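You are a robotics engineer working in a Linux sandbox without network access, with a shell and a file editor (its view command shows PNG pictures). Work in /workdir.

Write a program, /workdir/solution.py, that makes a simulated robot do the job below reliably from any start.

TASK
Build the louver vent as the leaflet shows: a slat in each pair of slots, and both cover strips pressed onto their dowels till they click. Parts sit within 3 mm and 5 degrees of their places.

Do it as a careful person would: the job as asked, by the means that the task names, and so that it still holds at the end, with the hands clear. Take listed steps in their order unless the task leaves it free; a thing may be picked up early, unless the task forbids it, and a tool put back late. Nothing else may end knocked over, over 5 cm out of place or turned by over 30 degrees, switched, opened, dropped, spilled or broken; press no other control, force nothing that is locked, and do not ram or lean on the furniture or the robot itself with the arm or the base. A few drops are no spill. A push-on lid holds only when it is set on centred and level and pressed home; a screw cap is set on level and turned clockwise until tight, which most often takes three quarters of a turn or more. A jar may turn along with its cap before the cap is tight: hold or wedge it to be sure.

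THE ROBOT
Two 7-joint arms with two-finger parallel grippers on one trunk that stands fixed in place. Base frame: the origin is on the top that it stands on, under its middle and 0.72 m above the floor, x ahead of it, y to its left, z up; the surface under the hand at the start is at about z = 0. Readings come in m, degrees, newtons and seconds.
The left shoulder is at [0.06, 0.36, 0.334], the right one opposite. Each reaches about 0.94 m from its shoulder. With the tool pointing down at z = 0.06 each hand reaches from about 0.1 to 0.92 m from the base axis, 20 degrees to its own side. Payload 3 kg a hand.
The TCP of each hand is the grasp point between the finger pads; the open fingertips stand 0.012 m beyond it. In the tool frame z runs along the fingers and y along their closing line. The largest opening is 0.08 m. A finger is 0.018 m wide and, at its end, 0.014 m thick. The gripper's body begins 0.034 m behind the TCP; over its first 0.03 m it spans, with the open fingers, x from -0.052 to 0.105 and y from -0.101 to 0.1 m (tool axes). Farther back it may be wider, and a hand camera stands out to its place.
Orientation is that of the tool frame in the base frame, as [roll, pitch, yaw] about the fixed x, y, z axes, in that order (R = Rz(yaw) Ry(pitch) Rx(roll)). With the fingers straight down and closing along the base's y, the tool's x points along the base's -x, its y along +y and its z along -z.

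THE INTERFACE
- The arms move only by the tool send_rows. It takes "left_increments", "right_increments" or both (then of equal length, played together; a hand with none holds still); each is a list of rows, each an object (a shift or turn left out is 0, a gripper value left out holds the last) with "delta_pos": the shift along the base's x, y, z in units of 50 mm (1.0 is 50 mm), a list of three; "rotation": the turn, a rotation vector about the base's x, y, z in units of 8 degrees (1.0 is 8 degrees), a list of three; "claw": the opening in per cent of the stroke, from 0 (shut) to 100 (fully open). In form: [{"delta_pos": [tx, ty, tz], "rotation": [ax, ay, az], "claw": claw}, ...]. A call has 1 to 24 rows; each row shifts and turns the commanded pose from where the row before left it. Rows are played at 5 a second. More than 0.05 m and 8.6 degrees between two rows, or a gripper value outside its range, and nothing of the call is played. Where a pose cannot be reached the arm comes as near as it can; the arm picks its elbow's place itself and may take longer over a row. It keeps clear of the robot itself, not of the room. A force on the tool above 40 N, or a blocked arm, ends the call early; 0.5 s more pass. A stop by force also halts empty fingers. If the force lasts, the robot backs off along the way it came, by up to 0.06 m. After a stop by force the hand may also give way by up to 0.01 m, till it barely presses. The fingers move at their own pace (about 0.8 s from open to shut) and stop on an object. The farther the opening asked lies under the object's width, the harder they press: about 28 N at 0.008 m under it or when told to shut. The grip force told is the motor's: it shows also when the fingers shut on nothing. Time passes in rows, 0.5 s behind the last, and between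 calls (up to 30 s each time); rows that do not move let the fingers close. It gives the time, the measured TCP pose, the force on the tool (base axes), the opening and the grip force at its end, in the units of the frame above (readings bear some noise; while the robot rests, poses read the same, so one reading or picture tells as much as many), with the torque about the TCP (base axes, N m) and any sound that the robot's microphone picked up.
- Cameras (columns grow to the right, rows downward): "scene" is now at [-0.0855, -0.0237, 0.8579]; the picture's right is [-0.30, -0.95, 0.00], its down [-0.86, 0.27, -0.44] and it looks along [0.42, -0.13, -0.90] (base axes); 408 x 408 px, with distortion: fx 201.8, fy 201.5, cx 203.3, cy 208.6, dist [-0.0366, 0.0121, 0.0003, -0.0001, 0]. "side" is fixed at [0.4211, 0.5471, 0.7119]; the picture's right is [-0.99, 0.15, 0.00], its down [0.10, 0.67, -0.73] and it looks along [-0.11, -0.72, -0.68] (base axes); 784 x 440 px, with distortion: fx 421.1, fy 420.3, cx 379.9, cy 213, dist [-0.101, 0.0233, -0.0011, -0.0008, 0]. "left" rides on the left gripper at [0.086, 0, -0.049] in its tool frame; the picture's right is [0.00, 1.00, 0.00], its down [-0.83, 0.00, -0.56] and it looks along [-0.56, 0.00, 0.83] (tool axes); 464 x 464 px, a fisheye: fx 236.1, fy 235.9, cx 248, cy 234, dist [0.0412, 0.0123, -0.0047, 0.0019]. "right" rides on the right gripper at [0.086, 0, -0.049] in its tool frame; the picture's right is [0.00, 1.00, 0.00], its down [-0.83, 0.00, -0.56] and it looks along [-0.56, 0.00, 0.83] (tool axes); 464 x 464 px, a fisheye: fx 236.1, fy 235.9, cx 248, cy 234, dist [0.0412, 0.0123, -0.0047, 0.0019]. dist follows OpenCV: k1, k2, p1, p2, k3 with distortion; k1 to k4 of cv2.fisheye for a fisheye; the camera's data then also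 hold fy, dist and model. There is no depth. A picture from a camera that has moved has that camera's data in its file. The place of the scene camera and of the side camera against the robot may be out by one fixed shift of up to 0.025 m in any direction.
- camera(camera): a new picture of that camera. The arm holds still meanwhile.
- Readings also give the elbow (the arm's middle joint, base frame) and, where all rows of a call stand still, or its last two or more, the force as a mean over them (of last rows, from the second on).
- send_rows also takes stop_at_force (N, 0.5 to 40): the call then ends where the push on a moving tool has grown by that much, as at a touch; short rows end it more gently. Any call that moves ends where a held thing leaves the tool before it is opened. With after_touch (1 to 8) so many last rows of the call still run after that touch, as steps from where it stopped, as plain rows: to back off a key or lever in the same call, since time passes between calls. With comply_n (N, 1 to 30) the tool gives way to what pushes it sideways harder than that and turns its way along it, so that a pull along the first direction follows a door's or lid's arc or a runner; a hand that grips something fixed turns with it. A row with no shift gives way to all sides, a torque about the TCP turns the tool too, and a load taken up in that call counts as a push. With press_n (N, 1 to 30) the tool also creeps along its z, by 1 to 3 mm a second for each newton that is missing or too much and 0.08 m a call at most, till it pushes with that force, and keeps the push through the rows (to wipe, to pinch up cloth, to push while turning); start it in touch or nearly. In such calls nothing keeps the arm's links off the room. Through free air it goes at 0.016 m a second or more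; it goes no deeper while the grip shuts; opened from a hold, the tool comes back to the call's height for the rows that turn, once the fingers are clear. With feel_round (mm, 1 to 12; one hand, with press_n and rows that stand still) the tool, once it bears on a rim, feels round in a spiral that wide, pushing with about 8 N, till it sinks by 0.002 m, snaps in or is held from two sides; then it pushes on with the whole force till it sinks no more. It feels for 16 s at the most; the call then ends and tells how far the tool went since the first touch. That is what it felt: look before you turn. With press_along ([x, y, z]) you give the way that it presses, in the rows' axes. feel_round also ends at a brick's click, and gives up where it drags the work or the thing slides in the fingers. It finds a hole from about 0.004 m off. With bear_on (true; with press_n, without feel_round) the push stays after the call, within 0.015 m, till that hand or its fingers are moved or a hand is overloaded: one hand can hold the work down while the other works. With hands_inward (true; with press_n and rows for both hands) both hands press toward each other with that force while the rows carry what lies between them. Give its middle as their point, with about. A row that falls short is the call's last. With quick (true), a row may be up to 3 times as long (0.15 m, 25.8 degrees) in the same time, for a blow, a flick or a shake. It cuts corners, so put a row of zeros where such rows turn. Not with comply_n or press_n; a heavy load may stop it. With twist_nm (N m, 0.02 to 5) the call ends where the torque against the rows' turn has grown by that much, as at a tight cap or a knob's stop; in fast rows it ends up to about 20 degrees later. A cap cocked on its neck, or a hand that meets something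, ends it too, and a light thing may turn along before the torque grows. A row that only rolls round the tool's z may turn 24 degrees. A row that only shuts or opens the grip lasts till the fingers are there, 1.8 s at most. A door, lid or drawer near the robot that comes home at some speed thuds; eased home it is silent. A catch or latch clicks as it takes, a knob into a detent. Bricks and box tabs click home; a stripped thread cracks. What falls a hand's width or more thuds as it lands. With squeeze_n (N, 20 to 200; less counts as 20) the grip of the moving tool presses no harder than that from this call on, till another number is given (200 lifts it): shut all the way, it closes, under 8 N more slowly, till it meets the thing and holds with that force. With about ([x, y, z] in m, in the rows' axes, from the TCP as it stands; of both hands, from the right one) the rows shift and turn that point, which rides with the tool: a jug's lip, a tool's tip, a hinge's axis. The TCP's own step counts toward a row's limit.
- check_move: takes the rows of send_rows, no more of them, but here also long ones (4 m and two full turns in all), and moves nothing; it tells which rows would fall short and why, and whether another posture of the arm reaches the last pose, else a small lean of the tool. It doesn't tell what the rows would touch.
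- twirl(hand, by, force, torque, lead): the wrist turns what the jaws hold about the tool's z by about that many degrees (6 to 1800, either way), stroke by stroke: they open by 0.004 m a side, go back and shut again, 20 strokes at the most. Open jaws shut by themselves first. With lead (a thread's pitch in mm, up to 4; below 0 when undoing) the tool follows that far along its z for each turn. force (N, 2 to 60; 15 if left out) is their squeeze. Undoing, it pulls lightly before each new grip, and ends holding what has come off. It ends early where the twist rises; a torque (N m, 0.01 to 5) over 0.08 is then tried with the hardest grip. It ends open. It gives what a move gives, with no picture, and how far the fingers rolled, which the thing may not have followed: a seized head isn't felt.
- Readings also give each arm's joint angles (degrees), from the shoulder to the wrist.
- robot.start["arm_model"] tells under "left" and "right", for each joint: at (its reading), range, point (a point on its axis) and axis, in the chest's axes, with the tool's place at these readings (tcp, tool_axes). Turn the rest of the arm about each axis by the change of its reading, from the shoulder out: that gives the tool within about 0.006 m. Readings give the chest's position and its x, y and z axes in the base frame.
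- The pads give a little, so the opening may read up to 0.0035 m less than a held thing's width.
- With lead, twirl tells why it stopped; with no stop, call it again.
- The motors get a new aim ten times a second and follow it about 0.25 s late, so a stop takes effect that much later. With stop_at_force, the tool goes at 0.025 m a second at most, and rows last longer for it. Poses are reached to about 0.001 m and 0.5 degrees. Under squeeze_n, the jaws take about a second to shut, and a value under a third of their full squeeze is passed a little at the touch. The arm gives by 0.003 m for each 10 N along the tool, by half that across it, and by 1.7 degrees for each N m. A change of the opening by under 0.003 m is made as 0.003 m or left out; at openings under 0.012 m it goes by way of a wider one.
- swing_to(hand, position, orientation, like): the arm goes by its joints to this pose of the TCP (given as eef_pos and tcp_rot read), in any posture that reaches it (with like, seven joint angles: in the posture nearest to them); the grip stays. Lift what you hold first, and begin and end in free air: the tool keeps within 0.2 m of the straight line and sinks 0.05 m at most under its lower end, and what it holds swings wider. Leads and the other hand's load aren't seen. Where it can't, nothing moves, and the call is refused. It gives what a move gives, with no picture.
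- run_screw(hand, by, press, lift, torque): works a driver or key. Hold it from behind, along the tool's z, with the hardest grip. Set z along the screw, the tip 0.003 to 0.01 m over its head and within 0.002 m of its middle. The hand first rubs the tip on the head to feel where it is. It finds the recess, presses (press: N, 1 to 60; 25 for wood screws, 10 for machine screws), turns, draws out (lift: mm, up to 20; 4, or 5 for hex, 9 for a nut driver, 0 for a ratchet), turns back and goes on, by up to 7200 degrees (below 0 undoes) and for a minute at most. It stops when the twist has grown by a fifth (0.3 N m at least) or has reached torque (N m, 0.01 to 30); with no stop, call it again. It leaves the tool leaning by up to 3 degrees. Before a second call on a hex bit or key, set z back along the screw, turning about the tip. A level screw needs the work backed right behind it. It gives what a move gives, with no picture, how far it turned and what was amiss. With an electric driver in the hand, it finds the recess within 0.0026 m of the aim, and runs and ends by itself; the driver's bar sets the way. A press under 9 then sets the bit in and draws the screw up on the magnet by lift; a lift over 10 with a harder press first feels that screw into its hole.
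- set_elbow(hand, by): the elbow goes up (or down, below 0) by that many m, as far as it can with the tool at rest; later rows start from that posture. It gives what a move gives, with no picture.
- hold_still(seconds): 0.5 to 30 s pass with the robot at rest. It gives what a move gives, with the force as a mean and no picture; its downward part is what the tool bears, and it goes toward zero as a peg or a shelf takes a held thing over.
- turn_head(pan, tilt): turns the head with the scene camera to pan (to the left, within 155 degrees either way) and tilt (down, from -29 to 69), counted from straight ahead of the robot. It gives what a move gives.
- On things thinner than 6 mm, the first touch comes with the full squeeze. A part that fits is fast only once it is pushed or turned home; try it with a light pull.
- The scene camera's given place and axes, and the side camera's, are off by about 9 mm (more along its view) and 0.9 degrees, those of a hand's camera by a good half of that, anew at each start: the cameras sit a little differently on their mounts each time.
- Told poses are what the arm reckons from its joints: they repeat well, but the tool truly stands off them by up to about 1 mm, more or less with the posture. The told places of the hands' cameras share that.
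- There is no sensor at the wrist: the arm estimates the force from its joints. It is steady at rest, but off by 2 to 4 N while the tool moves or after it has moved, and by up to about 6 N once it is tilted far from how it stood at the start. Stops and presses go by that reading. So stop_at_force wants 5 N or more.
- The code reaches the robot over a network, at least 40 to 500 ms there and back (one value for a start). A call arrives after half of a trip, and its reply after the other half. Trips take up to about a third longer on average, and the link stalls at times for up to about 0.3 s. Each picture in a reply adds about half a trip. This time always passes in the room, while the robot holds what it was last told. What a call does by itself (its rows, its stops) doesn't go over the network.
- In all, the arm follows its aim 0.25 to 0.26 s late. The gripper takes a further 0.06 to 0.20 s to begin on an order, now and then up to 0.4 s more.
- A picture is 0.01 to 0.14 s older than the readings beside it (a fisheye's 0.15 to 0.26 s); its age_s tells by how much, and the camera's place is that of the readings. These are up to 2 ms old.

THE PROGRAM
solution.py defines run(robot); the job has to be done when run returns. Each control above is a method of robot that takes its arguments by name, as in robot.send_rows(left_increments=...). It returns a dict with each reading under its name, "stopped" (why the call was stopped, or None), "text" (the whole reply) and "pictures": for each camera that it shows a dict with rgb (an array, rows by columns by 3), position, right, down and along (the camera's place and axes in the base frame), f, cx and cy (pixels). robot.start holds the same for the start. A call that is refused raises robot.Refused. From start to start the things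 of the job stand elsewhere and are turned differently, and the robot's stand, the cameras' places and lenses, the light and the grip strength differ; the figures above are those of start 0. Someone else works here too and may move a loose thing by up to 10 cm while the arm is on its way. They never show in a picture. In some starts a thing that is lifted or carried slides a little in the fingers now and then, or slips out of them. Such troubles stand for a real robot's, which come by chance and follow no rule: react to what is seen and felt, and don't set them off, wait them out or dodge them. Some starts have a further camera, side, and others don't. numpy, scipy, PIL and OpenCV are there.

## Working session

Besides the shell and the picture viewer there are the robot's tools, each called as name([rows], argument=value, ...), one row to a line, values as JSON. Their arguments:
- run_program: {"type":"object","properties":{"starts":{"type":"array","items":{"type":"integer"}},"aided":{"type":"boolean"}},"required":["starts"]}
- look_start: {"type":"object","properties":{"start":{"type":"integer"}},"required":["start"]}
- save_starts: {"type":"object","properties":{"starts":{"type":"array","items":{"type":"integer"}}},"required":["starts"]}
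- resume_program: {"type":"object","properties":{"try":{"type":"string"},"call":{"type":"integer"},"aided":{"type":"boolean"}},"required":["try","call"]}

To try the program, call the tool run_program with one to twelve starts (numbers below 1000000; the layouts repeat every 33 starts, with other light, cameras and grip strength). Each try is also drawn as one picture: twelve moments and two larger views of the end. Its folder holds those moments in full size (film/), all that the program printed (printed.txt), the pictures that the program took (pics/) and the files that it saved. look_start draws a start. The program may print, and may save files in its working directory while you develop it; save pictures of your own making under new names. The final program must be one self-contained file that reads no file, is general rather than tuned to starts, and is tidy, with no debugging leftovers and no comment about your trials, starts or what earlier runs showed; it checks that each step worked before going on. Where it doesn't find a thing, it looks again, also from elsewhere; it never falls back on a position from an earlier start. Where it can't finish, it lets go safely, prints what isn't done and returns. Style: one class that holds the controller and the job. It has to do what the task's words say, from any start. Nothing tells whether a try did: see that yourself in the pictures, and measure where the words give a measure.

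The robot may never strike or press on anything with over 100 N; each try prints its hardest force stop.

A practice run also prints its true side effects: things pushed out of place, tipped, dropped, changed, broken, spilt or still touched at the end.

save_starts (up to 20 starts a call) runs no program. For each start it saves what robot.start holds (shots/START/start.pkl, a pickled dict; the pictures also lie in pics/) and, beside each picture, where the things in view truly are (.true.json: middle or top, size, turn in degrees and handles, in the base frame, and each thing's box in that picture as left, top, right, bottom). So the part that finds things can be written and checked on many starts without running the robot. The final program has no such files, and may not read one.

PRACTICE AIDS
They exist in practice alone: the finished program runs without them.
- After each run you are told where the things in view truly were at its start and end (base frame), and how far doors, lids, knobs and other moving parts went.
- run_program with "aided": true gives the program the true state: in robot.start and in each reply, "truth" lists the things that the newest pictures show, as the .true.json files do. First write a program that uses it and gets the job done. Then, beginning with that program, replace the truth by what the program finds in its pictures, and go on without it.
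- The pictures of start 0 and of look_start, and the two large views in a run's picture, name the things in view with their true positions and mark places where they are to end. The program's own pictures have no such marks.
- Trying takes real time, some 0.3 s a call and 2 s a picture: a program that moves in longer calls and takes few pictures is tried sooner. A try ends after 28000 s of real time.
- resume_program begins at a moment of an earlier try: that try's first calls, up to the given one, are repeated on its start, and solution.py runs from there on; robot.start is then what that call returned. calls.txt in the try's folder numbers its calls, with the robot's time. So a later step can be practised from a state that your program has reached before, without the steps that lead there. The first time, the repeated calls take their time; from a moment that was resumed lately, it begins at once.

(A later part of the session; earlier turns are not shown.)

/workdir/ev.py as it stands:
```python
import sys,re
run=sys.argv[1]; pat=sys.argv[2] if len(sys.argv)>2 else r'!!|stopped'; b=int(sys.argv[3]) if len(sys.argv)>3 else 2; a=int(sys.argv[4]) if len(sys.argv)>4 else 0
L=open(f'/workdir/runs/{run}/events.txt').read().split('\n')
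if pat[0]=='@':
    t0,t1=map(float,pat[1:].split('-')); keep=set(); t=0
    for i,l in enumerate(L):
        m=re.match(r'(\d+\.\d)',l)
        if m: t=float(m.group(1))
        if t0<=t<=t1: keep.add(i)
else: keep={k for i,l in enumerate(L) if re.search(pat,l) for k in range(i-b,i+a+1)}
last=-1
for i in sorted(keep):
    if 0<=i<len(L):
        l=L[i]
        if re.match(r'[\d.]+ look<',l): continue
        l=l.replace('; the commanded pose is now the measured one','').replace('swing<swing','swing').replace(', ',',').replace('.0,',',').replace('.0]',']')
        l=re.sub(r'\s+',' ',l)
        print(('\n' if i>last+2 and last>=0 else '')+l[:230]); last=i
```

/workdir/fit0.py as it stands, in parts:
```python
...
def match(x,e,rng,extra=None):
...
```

run_program(starts=[3,1], aided=true)

```text
start 3: the program ran to its end; ended at 704 s after 541 calls; force stops 0; side effects: none; picture: runs/021_start3/film.png
truly, at the start (base frame, m): louver slat middle [0.384, 0.471, 0.031], turned -108.0 degrees; louver slat middle [0.372, 0.433, 0.031], turned -108.0 degrees; louver slat middle [0.36, 0.395, 0.031], turned -108.0 degrees; louver slat middle [0.348, 0.357, 0.031], turned -108.0 degrees; louver slat middle [0.459, -0.213, 0.031], turned -90.0 degrees; louver slat middle [0.459, -0.253, 0.031], turned -90.0 degrees; louver slat middle [0.458, -0.293, 0.031], turned -90.0 degrees; louver slat middle [0.458, -0.333, 0.031], turned -90.0 degrees; louver slat middle [0.458, -0.373, 0.031], turned -90.0 degrees; cover strip middle [0.141, 0.124, 0.006], turned -92.0 degrees; cover strip middle [0.264, 0.09, 0.006], turned -81.0 degrees; leaflet middle [0.696, 0.084, 0.133], turned -89.0 degrees; slat stand middle [0.458, -0.293, 0.012], turned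 0.0 degrees; folding rule middle [0.73, -0.4, 0.017], turned -80.0 degrees; louver frame middle [0.445, 0.07, 0.023], turned -90.0 degrees; slat stand middle [0.366, 0.414, 0.012], turned -18.0 degrees
truly, at the end (base frame, m): louver slat middle [0.368, 0.441, 0.026], turned -113.0 degrees; louver slat middle [0.347, 0.432, 0.031], turned -113.0 degrees; louver slat middle [0.329, 0.398, 0.031], turned -113.0 degrees; louver slat middle [0.445, 0.043, 0.02], turned -90.0 degrees; louver slat middle [0.445, -0.041, 0.02], turned -90.0 degrees; louver slat middle [0.445, -0.013, 0.02], turned -90.0 degrees; louver slat middle [0.458, -0.292, 0.031], turned -90.0 degrees; louver slat middle [0.445, 0.015, 0.02], turned -90.0 degrees; louver slat middle [0.445, 0.071, 0.02], turned -90.0 degrees; cover strip middle [0.141, 0.124, 0.006], turned -92.0 degrees; cover strip middle [0.264, 0.09, 0.006], turned -81.0 degrees
Not finished, time: 4 slats and 2 cover strips are not in place.
empty [5, 6, 7, 8] covers 0 forced 5 59s sweep x; 79s drag; 120s drag; 157s drag; 311s drag; 311s drag x; 335s sweep x; 395s sweep x

start 1: the program ran to its end; ended at 705 s after 462 calls; force stops 0; side effects: lv slat2 is still touched; picture: runs/021_start1/film.png
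truly, at the start (base frame, m): louver slat middle [0.462, 0.498, 0.031], turned -88.0 degrees; louver slat middle [0.463, 0.458, 0.031], turned -88.0 degrees; louver slat middle [0.464, 0.418, 0.031], turned -88.0 degrees; louver slat middle [0.465, 0.378, 0.031], turned -88.0 degrees; louver slat middle [0.32, -0.186, 0.031], turned -91.0 degrees; louver slat middle [0.319, -0.226, 0.031], turned -91.0 degrees; louver slat middle [0.319, -0.266, 0.031], turned -91.0 degrees; louver slat middle [0.318, -0.306, 0.031], turned -91.0 degrees; louver slat middle [0.317, -0.346, 0.031], turned -91.0 degrees; cover strip middle [0.157, -0.021, 0.006], turned -77.0 degrees; cover strip middle [0.249, 0.073, 0.006], turned -85.0 degrees; leaflet middle [0.692, 0.199, 0.133], turned -90.0 degrees; slat stand middle [0.464, 0.438, 0.012], turned 2.0 degrees; louver frame middle [0.445, 0.07, 0.023], turned -90.0 degrees; folding rule middle [0.73, -0.4, 0.017], turned -80.0 degrees; slat stand middle [0.319, -0.266, 0.012], turned -1.0 degrees
truly, at the end (base frame, m): louver slat middle [0.462, 0.498, 0.031], turned -88.0 degrees; louver slat middle [0.463, 0.458, 0.031], turned -88.0 degrees; louver slat middle [0.289, 0.359, 0.507], turned -6.0 degrees; louver slat middle [0.358, 0.07, 0.039], turned -180.0 degrees; louver slat middle [0.445, -0.042, 0.02], turned -90.0 degrees; louver slat middle [0.445, -0.014, 0.02], turned -90.0 degrees; louver slat middle [0.445, 0.014, 0.02], turned -90.0 degrees; louver slat middle [0.445, 0.042, 0.02], turned -90.0 degrees; louver slat middle [0.445, 0.07, 0.02], turned -90.0 degrees; cover strip middle [0.157, -0.021, 0.006], turned -77.0 degrees; cover strip middle [0.249, 0.073, 0.006], turned -85.0 degrees
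Not finished, time: 4 slats and 2 cover strips are not in place.
empty [5, 6, 7, 8] covers 0 forced 3 306s sweep x; 361s swing failed right [ 0.3   -0.1    0.253]; 364s hand_over x; 391s drag; 391s drag x; 422s sweep x; 478s swing failed right [ 0.3   -0.1    0.253]; 481s hand_over x
```

```bash
cd /workdir && cat > brief.py <<'E'
import sys,re
# one line per step of a run
L=open(f'/workdir/runs/{sys.argv[1]}/events.txt').read().split('\n'); t0,t1=(map(float,sys.argv[2:4]) if len(sys.argv)>3 else (0,1e9))
out=[];last=None;t=0
for l in L:
    m=re.match(r'(\d+\.\d) (\S+) (\S+)',l)
    if m: t=float(m.group(1))
    if not t0<=t<=t1: continue
    if l.startswith('!!'): out.append('['+l[3:50]+']'); last=None
    elif m and not m.group(2).startswith('look'):
        names=[n for n in m.group(2).split('<') if n in ('take','drag','hand_over','lay_down','insert_slat','slat_is_home','set_strip','press_strip','look_round','fetch','survey')]
        if names and (names[0],m.group(3))!=last: last=(names[0],m.group(3)); out.append(f"{t:.0f}:{names[0]}-{m.group(3)}")
print(' '.join(out))
E
python3 brief.py 021_start3; echo; python3 brief.py 021_start1; echo; python3 ev.py 021_start1 '@345-392' | cut -c1-160 | grep -v 'look_round'
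```

```text
2:survey-l 4:survey-r 42:fetch-r 47:take-r [forced drop] [sweep x] 60:look_round-r [stray#14] [drag] 86:drag-l 102:look_round-l [stray#18] [drag] 128:drag-l 141:look_round-l [stray#22] [drag] 164:drag-l 176:look_round-l [stray#26] 194:fetch-l 200:take-l 216:hand_over-r 223:hand_over-l 234:insert_slat-r 242:slat_is_home-r 245:fetch-r 250:take-r 262:insert_slat-r 274:slat_is_home-r 276:fetch-r 282:take-r [forced drop] 294:look_round-r [stray#40] [drag] [drag x] 316:fetch-r 322:take-r [forced drop] [sweep x] 337:look_round-r [stray#45] 361:fetch-r 367:take-r 378:hand_over-l 389:hand_over-r [sweep x] 403:insert_slat-l 414:slat_is_home-l 416:fetch-r 426:take-r 440:insert_slat-r 452:slat_is_home-r 454:fetch-r 460:take-r [forced drop] [sweep x] 475:look_round-r [stray#59] 500:fetch-r 506:take-r 520:hand_over-l [swing failed left [0.3   0.1   0.254]] 521:hand_over-l [hand_over x] 534:lay_down-r 538:look_round-r [stray#65] 561:fetch-r 566:take-r 578:hand_over-l 589:hand_over-r [sweep x] 603:insert_slat-l 613:slat_is_home-l 615:fetch-l 621:take-l [forced drop] [sweep x] 634:look_round-l [stray#75] 658:fetch-l 664:take-l [take x] 671:look_round-l [stray#80] 692:fetch-l 698:take-l

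2:survey-l 5:survey-r 50:fetch-l 60:take-l 76:insert_slat-l 90:slat_is_home-l 92:fetch-l 98:take-l 114:insert_slat-l 130:slat_is_home-l 133:fetch-l 138:take-l 154:insert_slat-l [forced drop] 160:insert_slat-l 166:look_round-l [stray#23] 197:fetch-l 207:take-l 219:insert_slat-l 235:slat_is_home-l 238:fetch-l 247:take-l 264:insert_slat-l 280:slat_is_home-l 283:fetch-l 289:take-l [forced drop] [sweep x] 307:look_round-l [stray#36] 336:fetch-l 343:take-l 361:hand_over-r [swing failed right [ 0.3   -0.1    0.253]] 362:hand_over-r [hand_over x] 371:lay_down-l 376:look_round-l [stray#42] [drag] [drag x] 398:fetch-l 405:take-l [forced drop] [sweep x] 423:look_round-l [stray#47] 452:fetch-l 459:take-l 478:hand_over-r [swing failed right [ 0.3   -0.1    0.253]] 479:hand_over-r [hand_over x] 489:lay_down-l 494:look_round-l [stray#53] 516:fetch-l 522:take-l 538:hand_over-r [hand_over x] 567:lay_down-l 572:look_round-l [stray#59] 595:fetch-l 602:take-l 618:hand_over-r 630:hand_over-l [sweep x] [swing failed right [0.445 0.071 0.125]] [travel x] 645:lay_down-r 649:look_round-r [stray#65] 671:fetch-l 680:take-l 699:hand_over-r [swing failed right [ 0.303 -0.102  0.252]] 701:hand_over-r

346.0 move<settle<take l [496,212.5,67] [-179.9,-0.1,180] F=[-0.1,-0.8,1.1] o=0.047 q=[26,17,-6,144,6,19,14] 
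347.4 move<settle<take l [496.3,211.8,67.5] [-180,0.4,-180] F=[-1,1,0.6] o=0.047 q=[26,17,-6,144,5,18,15] 
348.8 move<settle<take l [496.3,211.7,67.2] [-179.9,-0.2,180] F=[-0.6,1.1,0.4] o=0.047 q=[26,17,-6,144,6,19,14] 
350.6 move<take<fetch l [496.1,212.1,48.1] [179.9,-0.1,-179.9] F=[-1.3,1.1,5.3] o=0.047 q=[25,20,-5,144,6,16,14] 
352.2 grip<take<fetch l [496.2,212.2,48.1] [179.6,0.1,-179.7] F=[-1.4,0.1,6.8] o=0.0374 q=[26,21,-6,144,6,16,15] 
353.6 move<take<fetch l [496.2,212.4,66] [179.9,-0.2,-179.7] F=[0,-0.1,0.1] o=0.0374 q=[26,18,-6,144,6,19,15] 
355.2 move<withdraw<bring l [444.4,211.9,105.8] [179.9,-0.1,-179.7] F=[0.2,-0.1,0.6] o=0.0374 q=[28,5,-7,154,2,21,20] 
357.8 move<sweep<<genexpr> l [369.8,2.4,162.9] [-135.1,0.1,179.8] F=[-1.6,0.8,2] o=0.0374 q=[34,2,12,148,100,30,-46] 
358.7 look#38 present left
 fit n=124 met=0.92 [-0.3 0.1 1.6] [0. 0.2 0. ]
 fit n=124 met=0.92 [-0. 0. 0.] [0. 0. 0.]
360.8 grip<hand_over<recover_slat r [339.6,-360.1,500] [179.9,-20,-180] F=[0.4,-1,1.8] o=0.0261 q=[0,-35,0,125,0,110,0] 
!! swing failed right [ 0.3 -0.1 0.253]
362.1 grip<hand_over<recover_slat r [339.6,-360.1,500] [179.9,-20,-180] F=[0.4,-1,1.8] o=0.0261 q=[0,-35,0,125,0,110,0] 
363.7 move<hand_over<recover_slat r [339.3,-431.3,570.6] [179.8,-19.9,180] F=[0.4,0.6,0.6] o=0.0261 q=[-2,-31,-6,111,-6,120,-8] 
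!! hand_over x
365.1 swing<park<bring r [340.2,-359.5,500] [-179.8,-20,179.8] F=[1.8,-0.6,2.3] o=0.0261 q=[0,-35,0,125,0,110,0] 
369.6 move<sweep<<genexpr> l [356.7,119.3,104.9] [179.9,0.2,-90.2] F=[0.8,0.1,0] o=0.0374 q=[126,17,-79,157,41,26,100] 
370.9 move<bring<lay_down l [357.2,119.4,72.5] [179.9,0.2,-90.2] F=[0.2,0,1.2] o=0.0374 q=[108,20,-59,155,51,22,93] 
373.4 move<lay_down<recover_slat l [356.6,119.3,48] [179.8,0.2,-90.1] F=[-0.5,-0.4,1.7] o=0.0374 q=[100,24,-48,152,60,21,86] ["stopped in row 8 (left hand): the
374.5 grip<lay_down<recover_slat l [356.7,119.3,48] [179.9,0.2,-90.1] F=[-0.3,-0.1,0.7] o=0.0473 q=[100,24,-48,152,60,21,86] 
!! stray#42
!! drag
!! drag x
```

View /workdir/runs/021_start3/film.png

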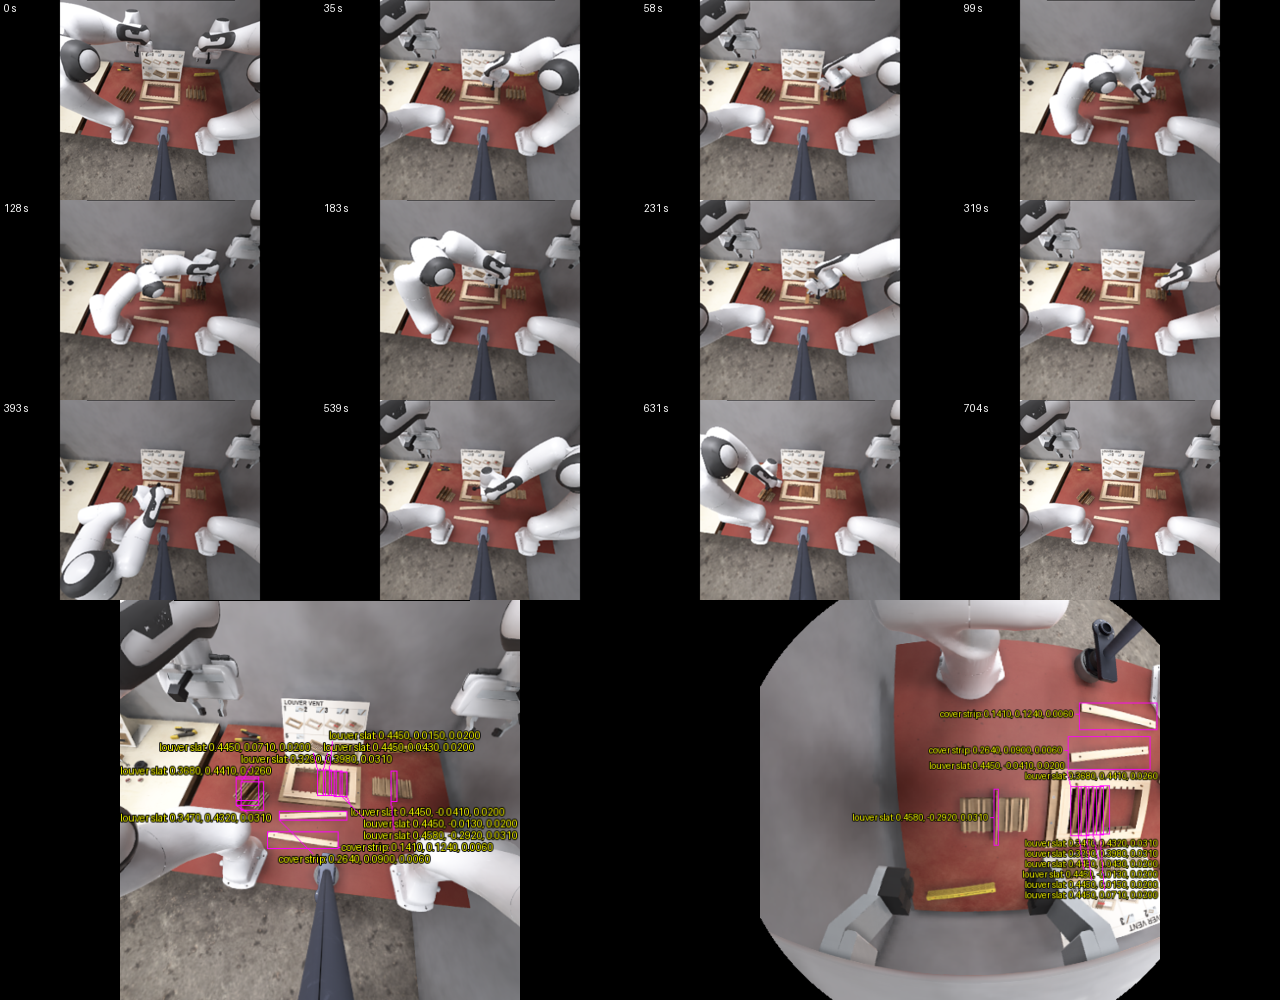

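```bash
cd /workdir && ls && wc -l src/*.py && cat build.sh && cat src/10_head.py
```

```text
__pycache__
aid_full.py
base.py
brief.py
build.sh
cal.pkl
col.py
dev.py
ed.py
ev.py
final.py
fit0.py
kin.py
lay.pkl
look1.py
mont.py
pics
runs
shots
show.py
solution.py
src
src_v1
start0
strays.py
summ.py
sv.py
t1.py
t2.py
t3.py
t4.py
t_hand.py
t_slat.py
t_strip.py
t_survey.py
v
vis0.py
  123 src/10_head.py
  226 src/30_arm.py
  277 src/40_vision.py
  622 src/50_job.py
   96 src/90_dev.py
  130 src/aid1.py
   25 src/exp1.py
   27 src/exp2.py
 1526 total
#!/bin/bash
cd /workdir; cat src/10_head.py src/30_arm.py src/40_vision.py src/50_job.py > final.py
if [ "$1" = final ]; then cp final.py solution.py; else cat final.py src/90_dev.py > solution.py; echo "CFG = dict($1)" >> solution.py; fi
python3 -m py_compile solution.py && wc -l final.py; python3 -m pyflakes final.py 2>/dev/null
"""Build the louver vent: nine slats into their slots, then two cover strips onto their dowels.

Poses are 4 x 4 matrices in the base frame, lengths are in m and angles in degrees.
The frame's x runs along its rails, toward the end that the slats lean to; its origin is on the bench.
A loose part's origin is the middle of its upper side, with x along it and z down, like the tool's.
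"""
import functools
import itertools
import math
from types import SimpleNamespace

import cv2
import numpy as np
from scipy.spatial.transform import Rotation

HANDS = ("left", "right")

# The frame: half sizes outside and inside, its slots and its dowels.
FRAME_TOP, FRAME_OUT, FRAME_IN = 0.036, (0.177, 0.105), (0.142, 0.070)
SLOTS, SLOT_PITCH, FIRST_MOUTH, MOUTH, SLOT_BACK = 9, 0.028, 0.1275, 0.009, 0.078
DOWEL_X, DOWEL_Y, DOWEL_TOP, HOLE = 0.130, 0.083, 0.047, 0.0068
HOME_X, HOME_Z = 0.112, 0.020
# The parts (a slat on its edge, a slat lying flat, a cover strip): length, width along the closing line, height.
SLAT, FLAT, STRIP = (0.155, 0.006, 0.0385), (0.155, 0.0385, 0.006), (0.320, 0.026, 0.012)
CHAMFER, SLAT_TOP = 0.0015, 0.0505
# A spot on a part that the shut fingertips bear on, to drag it.
SPOT = (0.0, 0.0, 0.0)
# The hand: how far its fingertips stand beyond the TCP, and the box of its body.
FINGERTIP, BODY = 0.012, ((-0.032, 0.032), (-0.101, 0.101), (-0.10, -0.034))
# The TCP's height when it carries a part and when the arm swings.
CARRY, SWING = 0.105, 0.125


def shift(x=0.0, y=0.0, z=0.0):
    pose = np.eye(4)
    pose[:3, 3] = x, y, z
    return pose


def turn(axis, degrees):
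    pose = np.eye(4)
    pose[:3, :3] = Rotation.from_euler(axis, degrees, degrees=True).as_matrix()
    return pose


def nudge(step):
    """The pose for a shift (m) followed by a rotation vector (rad), or a stack of such poses."""
    pose = np.tile(np.eye(4), (*step.shape[:-1], 1, 1))
    pose[..., :3, 3], pose[..., :3, :3] = step[..., :3], Rotation.from_rotvec(step[..., 3:]).as_matrix()
    return pose


def rigid(columns, position):
    """The pose at a position whose axes are nearest to these columns."""
    u, _, vt = np.linalg.svd(np.stack(columns, axis=1))
    pose = shift(*position)
    pose[:3, :3] = u @ vt
    return pose


def carry(pose, points):
    return np.asarray(points, float) @ pose[:3, :3].T + pose[:3, 3]


def between(a, b):
    """The shift and the rotation vector (degrees) from pose a to pose b, in the base's axes."""
    return b[:3, 3] - a[:3, 3], Rotation.from_matrix(b[:3, :3] @ a[:3, :3].T).as_rotvec(degrees=True)


def stepped(pose, move, rotation):
    """A pose after a shift and a turn (degrees) along the base's axes."""
    result = shift(*(pose[:3, 3] + move))
    result[:3, :3] = Rotation.from_rotvec(rotation, degrees=True).as_matrix() @ pose[:3, :3]
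    return result


def apart(a, b):
    return tuple(float(np.linalg.norm(v)) for v in between(a, b))


def raised(pose, dz):
    return shift(z=dz) @ pose


def at_height(pose, z):
    return raised(pose, z - pose[2, 3])


def block(pose, size):
    """Points that fill a box whose origin is the middle of its upper side."""
    spans = (-size[0] / 2, size[0] / 2), (-size[1] / 2, size[1] / 2), (0, size[2])
    grid = np.meshgrid(*(np.linspace(low, high, 2 + int((high - low) / 0.007)) for low, high in spans))
    return carry(pose, np.stack(grid, axis=-1).reshape(-1, 3))


def heading(v):
    return math.degrees(math.atan2(v[1], v[0]))


inv = np.linalg.inv
DOWN = np.diag([-1.0, 1.0, -1.0, 1.0])
BODY_POINTS = np.array(list(itertools.product(*(np.linspace(*span, count) for span, count in zip(BODY, (3, 11, 3))))))
# Blends of (brown, light) in which the edges of a strip, the frame, a held slat and a slat in its stand show best.
LIGHT, PALE, BROWN, WOOD = (0, 1), (-1, 1), (1, 0), (1, 0.5)
# Ways to hold a part, as (cost, its pose in the tool's frame). Pitched and off-centre ones serve near a shoulder.
GRIPS = {
    SLAT: [(cost, turn("y", -pitch) @ shift(x, 0, -0.003))
           for cost, x, pitch in ((0, 0, 0), (0.25, 0.01, 6), (0.5, 0.015, 12), (0.7, 0.02, 18), (1.2, 0.025, 24), (0.9, 0, -10))],
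    FLAT: [(cost + 0.3 * (side < 0) + abs(pitch) / 25 + abs(roll) / 20,
            turn("y", -pitch) @ shift(side * x, 0, 0.007 - 0.00032 * abs(roll)) @ turn("x", roll) @ shift(z=-FLAT[2] / 2))
           for cost, x in ((0, 0.05), (0.2, 0.058), (0.4, 0.066), (0, 0.012), (0, 0.032))
           for side, pitch, roll in itertools.product((-1, 1), (0, 15, -15), (0, 13, -13, 25, -25))],
    STRIP: [(abs(x - 0.05) * 15 + abs(pitch) / 25, turn("y", -pitch) @ shift(-x, 0, 0.0015 + 0.00016 * abs(pitch)))
            for x in (0.035, 0.05, 0.07, 0.085) for pitch in (0, 10, 20, -10) if x > 0.04 or pitch > 0],
    SPOT: [(abs(x) * 30 + abs(pitch) / 25, turn("y", -pitch) @ shift(z=FINGERTIP) @ turn("z", yaw) @ shift(x))
           for x in (0, -0.025, 0.025) for yaw in (0, 90) for pitch in (0, 15)],
}
# How wide the fingers open for a part, and from how far the hand looks at it before it grips.
OPENING, HOVER = {SLAT: 0.026, FLAT: 0.047, STRIP: 0.034, SPOT: 0.0}, {SLAT: 0.04, FLAT: 0.06, STRIP: 0.06}


class GiveUp(Exception):
    """The job cannot go on."""
```

```bash
cd /workdir && cat src/30_arm.py
```

```text
class LouverJob:
    """Drives both arms and their cameras through the job."""

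    def __init__(self, robot):
        self.robot = robot
        self.state = robot.start
        self.aim = {hand: self.tool(hand) for hand in HANDS}
        self.arm = {hand: self.read_arm(hand) for hand in HANDS}
        self.mount = {hand: self.read_mount(hand) for hand in HANDS}
        self.parked, self.heard, self.bench_colour = set(), "", {}
        self.frame, self.frames, self.bench = None, {}, None
        self.slats, self.strips, self.grooves, self.barred, self.searched = [], [], [], [], []
        self.empty, self.covers, self.lost = list(range(SLOTS)), [], None
        self.chance = np.random.default_rng(0)

    # ---------------------------------------------------------------- the arms' reach

    def read_arm(self, hand):
        model, chest = self.state["arm_model"][hand], np.array(self.state["chest position"])
        axes, points = np.array(model["axis"]), np.array(model["point"]) + chest
        return SimpleNamespace(
            at=np.array(model["at"]), limits=np.array(model["range"]), points=points, shoulder=points[0],
            axes=axes / np.linalg.norm(axes, axis=1, keepdims=True),
            tool=rigid(np.array(model["tool_axes"]), model["tcp"] + chest))

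    def read_mount(self, hand):
        picture = self.state["pictures"][hand]
        camera = rigid([picture["right"], picture["down"], picture["along"]], picture["position"])
        return inv(self.tool(hand)) @ camera

    def forward(self, hand, joints):
        """The tool's pose and its Jacobian at these joint angles."""
        arm, pose, points, axes = self.arm[hand], np.eye(4), [], []
        turns = Rotation.from_rotvec(arm.axes * (joints - arm.at)[:, None], degrees=True).as_matrix()
        for point, axis, rotation in zip(arm.points, arm.axes, turns):
            points.append(carry(pose, point))
            axes.append(pose[:3, :3] @ axis)
            step = shift(*(point - rotation @ point))
            step[:3, :3] = rotation
            pose = pose @ step
        pose, axes = pose @ arm.tool, np.array(axes)
        return pose, np.vstack([np.cross(axes, pose[:3, 3] - points).T, 0.3 * axes.T])

    def posture(self, hand, pose):
        """The joint angles that reach a pose with the elbow upright, or None."""
        arm = self.arm[hand]
        joints = np.array([0.0, 10.0, 0.0, 125.0, 0.0, 45.0, 0.0])
        joints[0] = arm.axes[0, 2] * heading(pose[:3, 3] - arm.shoulder)
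        start = self.forward(hand, joints)[0]
        joints[6] = -arm.axes[0, 2] * (heading(pose[:3, 0]) - heading(start[:3, 0]))
        middle = arm.limits[6].mean()
        joints[6] = (joints[6] - middle + 180) % 360 - 180 + middle
        for _ in range(25):
            reached, jacobian = self.forward(hand, joints)
            move, rotation = between(reached, pose)
            error = np.r_[move, 0.3 * np.radians(rotation)]
            if np.linalg.norm(error) < 0.001:
                return joints
            jacobian[:, 2] = 0
            step = np.degrees(jacobian.T @ np.linalg.solve(jacobian @ jacobian.T + 1e-4 * np.eye(6), error))
            joints = joints + step / max(1.0, np.abs(step).max() / 20)
        return None

    def strain(self, hand, *poses):
        """0 for poses in easy reach, about 1 at the edge of it, infinite beyond it or against the robot."""
        worst, limits = 0.0, self.arm[hand].limits
        for pose in poses:
            body = carry(pose, BODY_POINTS)
            if (np.hypot(body[:, 0], body[:, 1]) < np.where(body[:, 2] < 0.09, 0.056, 0.03)).any():
                return math.inf
            if any((np.linalg.norm((body - arm.shoulder)[:, :2], axis=1) < 0.115).any() for arm in self.arm.values()):
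                return math.inf
            joints = self.posture(hand, pose)
            if joints is None:
                return math.inf
            room, wanted = np.minimum(joints - limits[:, 0], limits[:, 1] - joints), np.array([30, 20, 30, 14, 40, 30, 35])
            stretched, wrist_straight = (55 - joints[3]) / 30, (14 - joints[5]) / 20
            forearm = np.linspace(self.arm[hand].shoulder, carry(pose, (0, 0, -0.21)), 20)
            round_trunk = min(0.9, (0.13 - np.hypot(forearm[:, 0], forearm[:, 1]).min()) / 0.07)
            worst = max(worst, np.max((wanted - room) / (0.85 * wanted)), stretched, wrist_straight, round_trunk)
        return worst if worst < 1 else math.inf

    # ---------------------------------------------------------------- moving

    def tool(self, hand):
        return shift(*self.state[hand + "_eef_pos"]) @ turn("xyz", self.state[hand + "_tcp_rot"])

    def opening(self, hand):
        return self.state[hand + "_opening"]

    @staticmethod
    def rows(start, poses, step, angle):
        rows = []
        for pose in poses:
            move, rotation = between(start, pose)
            count = max(1, math.ceil(max(np.linalg.norm(move) / step, np.linalg.norm(rotation) / angle)))
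            rows += [{"delta_pos": (move / count / 0.05).tolist(), "rotation": (rotation / count / 8).tolist()}
                     for _ in range(count)]
            start = pose
        return rows

    def note(self, reply):
        self.state = reply
        self.heard += str(reply.get("heard") or "")

    def send(self, hand, rows, **options):
        self.note(self.robot.send_rows(**{hand + "_increments": rows}, **options))

    def arrived(self, hand, aim):
        distance, rotation = apart(self.tool(hand), aim)
        there = not self.state["stopped"] and distance < 0.008 and rotation < 3
        self.aim[hand] = aim if there else self.tool(hand)
        self.parked.discard(hand)
        return there

    def move(self, hand, *poses, step=0.03, angle=7.5, **options):
        """Goes through the poses in straight lines; tells whether the last one was reached."""
        rows = self.rows(self.aim[hand], poses, step, angle)
        for first in range(0, len(rows), 24):
            batch, aim = rows[first:first + 24], self.aim[hand]
            for row in batch:
                aim = stepped(aim, np.multiply(row["delta_pos"], 0.05), np.multiply(row["rotation"], 8))
            self.send(hand, batch, **options)
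            if not self.arrived(hand, aim):
                return False
        return True

    def swing(self, hand, pose):
        """Goes to a pose by the joints, with the elbow upright."""
        joints = self.posture(hand, pose)
        if joints is None:
            return False
        orientation = Rotation.from_matrix(pose[:3, :3]).as_euler("xyz", degrees=True)
        try:
            self.note(self.robot.swing_to(
                hand=hand, position=pose[:3, 3].tolist(), orientation=orientation.tolist(), like=joints.tolist()))
        except self.robot.Refused:
            return False
        return self.arrived(hand, pose)

    def settle(self, hand, pose, tolerance=0.0004):
        """Goes to a pose in free air and trims it until the arm reads it; each try comes in along the tool."""
        aim = pose
        for _ in range(4):
            self.move(hand, aim @ shift(z=-0.004), aim, aim, step=0.015)
            move, rotation = between(self.tool(hand), pose)
            if np.linalg.norm((move @ pose[:3, :3])[:2]) < tolerance and np.linalg.norm(rotation) < 0.2:
                break
            aim = stepped(aim, 0.7 * move, 0.7 * rotation)

    def grip(self, hand, opening):
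        self.send(hand, [{"claw": opening / 0.0008}])

    @staticmethod
    def other(hand):
        return HANDS[1 - HANDS.index(hand)]

    def gate(self, hand, pose, height=SWING):
        """The pose above this one from which the hand moves clear of the parts, the trunk and the leaflet."""
        pose = at_height(pose, max(pose[2, 3], height))
        if self.frame is None or pose[2, 3] > 0.3:
            return pose
        beyond = (pose[:3, 3] - self.frame[:3, 3]) @ self.away()
        back = max(beyond, 0) if np.hypot(*pose[:2, 3]) > 0.25 else np.hypot(*pose[:2, 3]) - 0.25
        gate = shift(*-back * self.away()) @ pose
        return gate if self.strain(hand, gate) < math.inf else pose

    def away(self):
        """The direction across the frame that leads away from the robot."""
        return self.frame[:3, 1] * np.sign(self.frame[:3, 1] @ self.frame[:3, 3])

    def withdraw(self, hand, height=SWING):
        here, gate = self.aim[hand], self.gate(hand, self.aim[hand], height)
        return apart(here, gate)[0] < 0.002 or self.move(hand, at_height(here, gate[2, 3]), gate)

    def travel(self, hand, goal):
        """Swings across the bench to a goal, with the other arm out of the way."""
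        self.park(self.other(hand))
        self.withdraw(hand)
        gate = self.gate(hand, goal)
        return self.swing(hand, gate) and (apart(gate, goal)[0] < 0.001 or self.move(hand, at_height(goal, gate[2, 3]), goal))

    def sweep(self, hand, grip, goal):
        """Takes a held part straight to a goal; it turns about its own middle, the way round that the wrist can follow."""
        start, joints = self.aim[hand] @ grip, self.posture(hand, goal @ inv(grip))
        if joints is None:
            return False
        change, yaw = joints - self.state[hand + "_joint angles"], heading(goal[:, 0]) - heading(start[:, 0])
        yaw += 360 * round((self.arm[hand].axes[0, 2] * (change[0] - change[6]) - yaw) / 360)
        move, tilt = between(start, stepped(goal, 0, (0, 0, -yaw)))
        shares = np.linspace(0, 1, 2 + int(abs(yaw) / 21))[1:]
        return self.move(hand, *(stepped(stepped(start, t * move, t * tilt), 0, (0, 0, t * yaw)) @ inv(grip) for t in shares))

    def bring(self, plan, *places):
        """Carries the held part low over the places and down to the last one; tells whether it got there."""
        hand, tool = plan.hand, inv(plan.grip)
        self.park(self.other(hand))
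        if not self.withdraw(hand, CARRY):
            return False
        if all(self.sweep(hand, plan.grip, raised(place, max(CARRY - (place @ tool)[2, 3], 0))) for place in places):
            return apart(self.aim[hand], places[-1] @ tool)[0] < 0.001 or self.move(hand, places[-1] @ tool)
        return plan.size != STRIP and self.opening(hand) > 0.003 and self.travel(hand, places[-1] @ tool)

    def bear(self, hand, rows, force, **options):
        """Pushes down with a force through the rows."""
        self.send(hand, rows, press_n=force, press_along=[0, 0, -1], **options)
        self.aim[hand] = self.tool(hand)

    def lift_off(self, hand):
        """Takes the push away and lifts the hand clear."""
        for _ in range(2):
            self.move(hand, raised(self.aim[hand], 0.025), step=0.007)
            self.aim[hand] = self.tool(hand)
            if not self.state["stopped"]:
                break

    def park(self, hand):
        """Raises a hand to where it is out of the other's way and its camera sees the bench."""
        if hand not in self.parked:
            x, y, _ = self.arm[hand].shoulder
            pose = shift(x + 0.28, y, 0.50) @ DOWN @ turn("y", 20)
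            self.withdraw(hand)
            if self.swing(hand, pose) or self.move(hand, raised(self.aim[hand], 0.15)) and self.swing(hand, pose):
                self.parked.add(hand)
```

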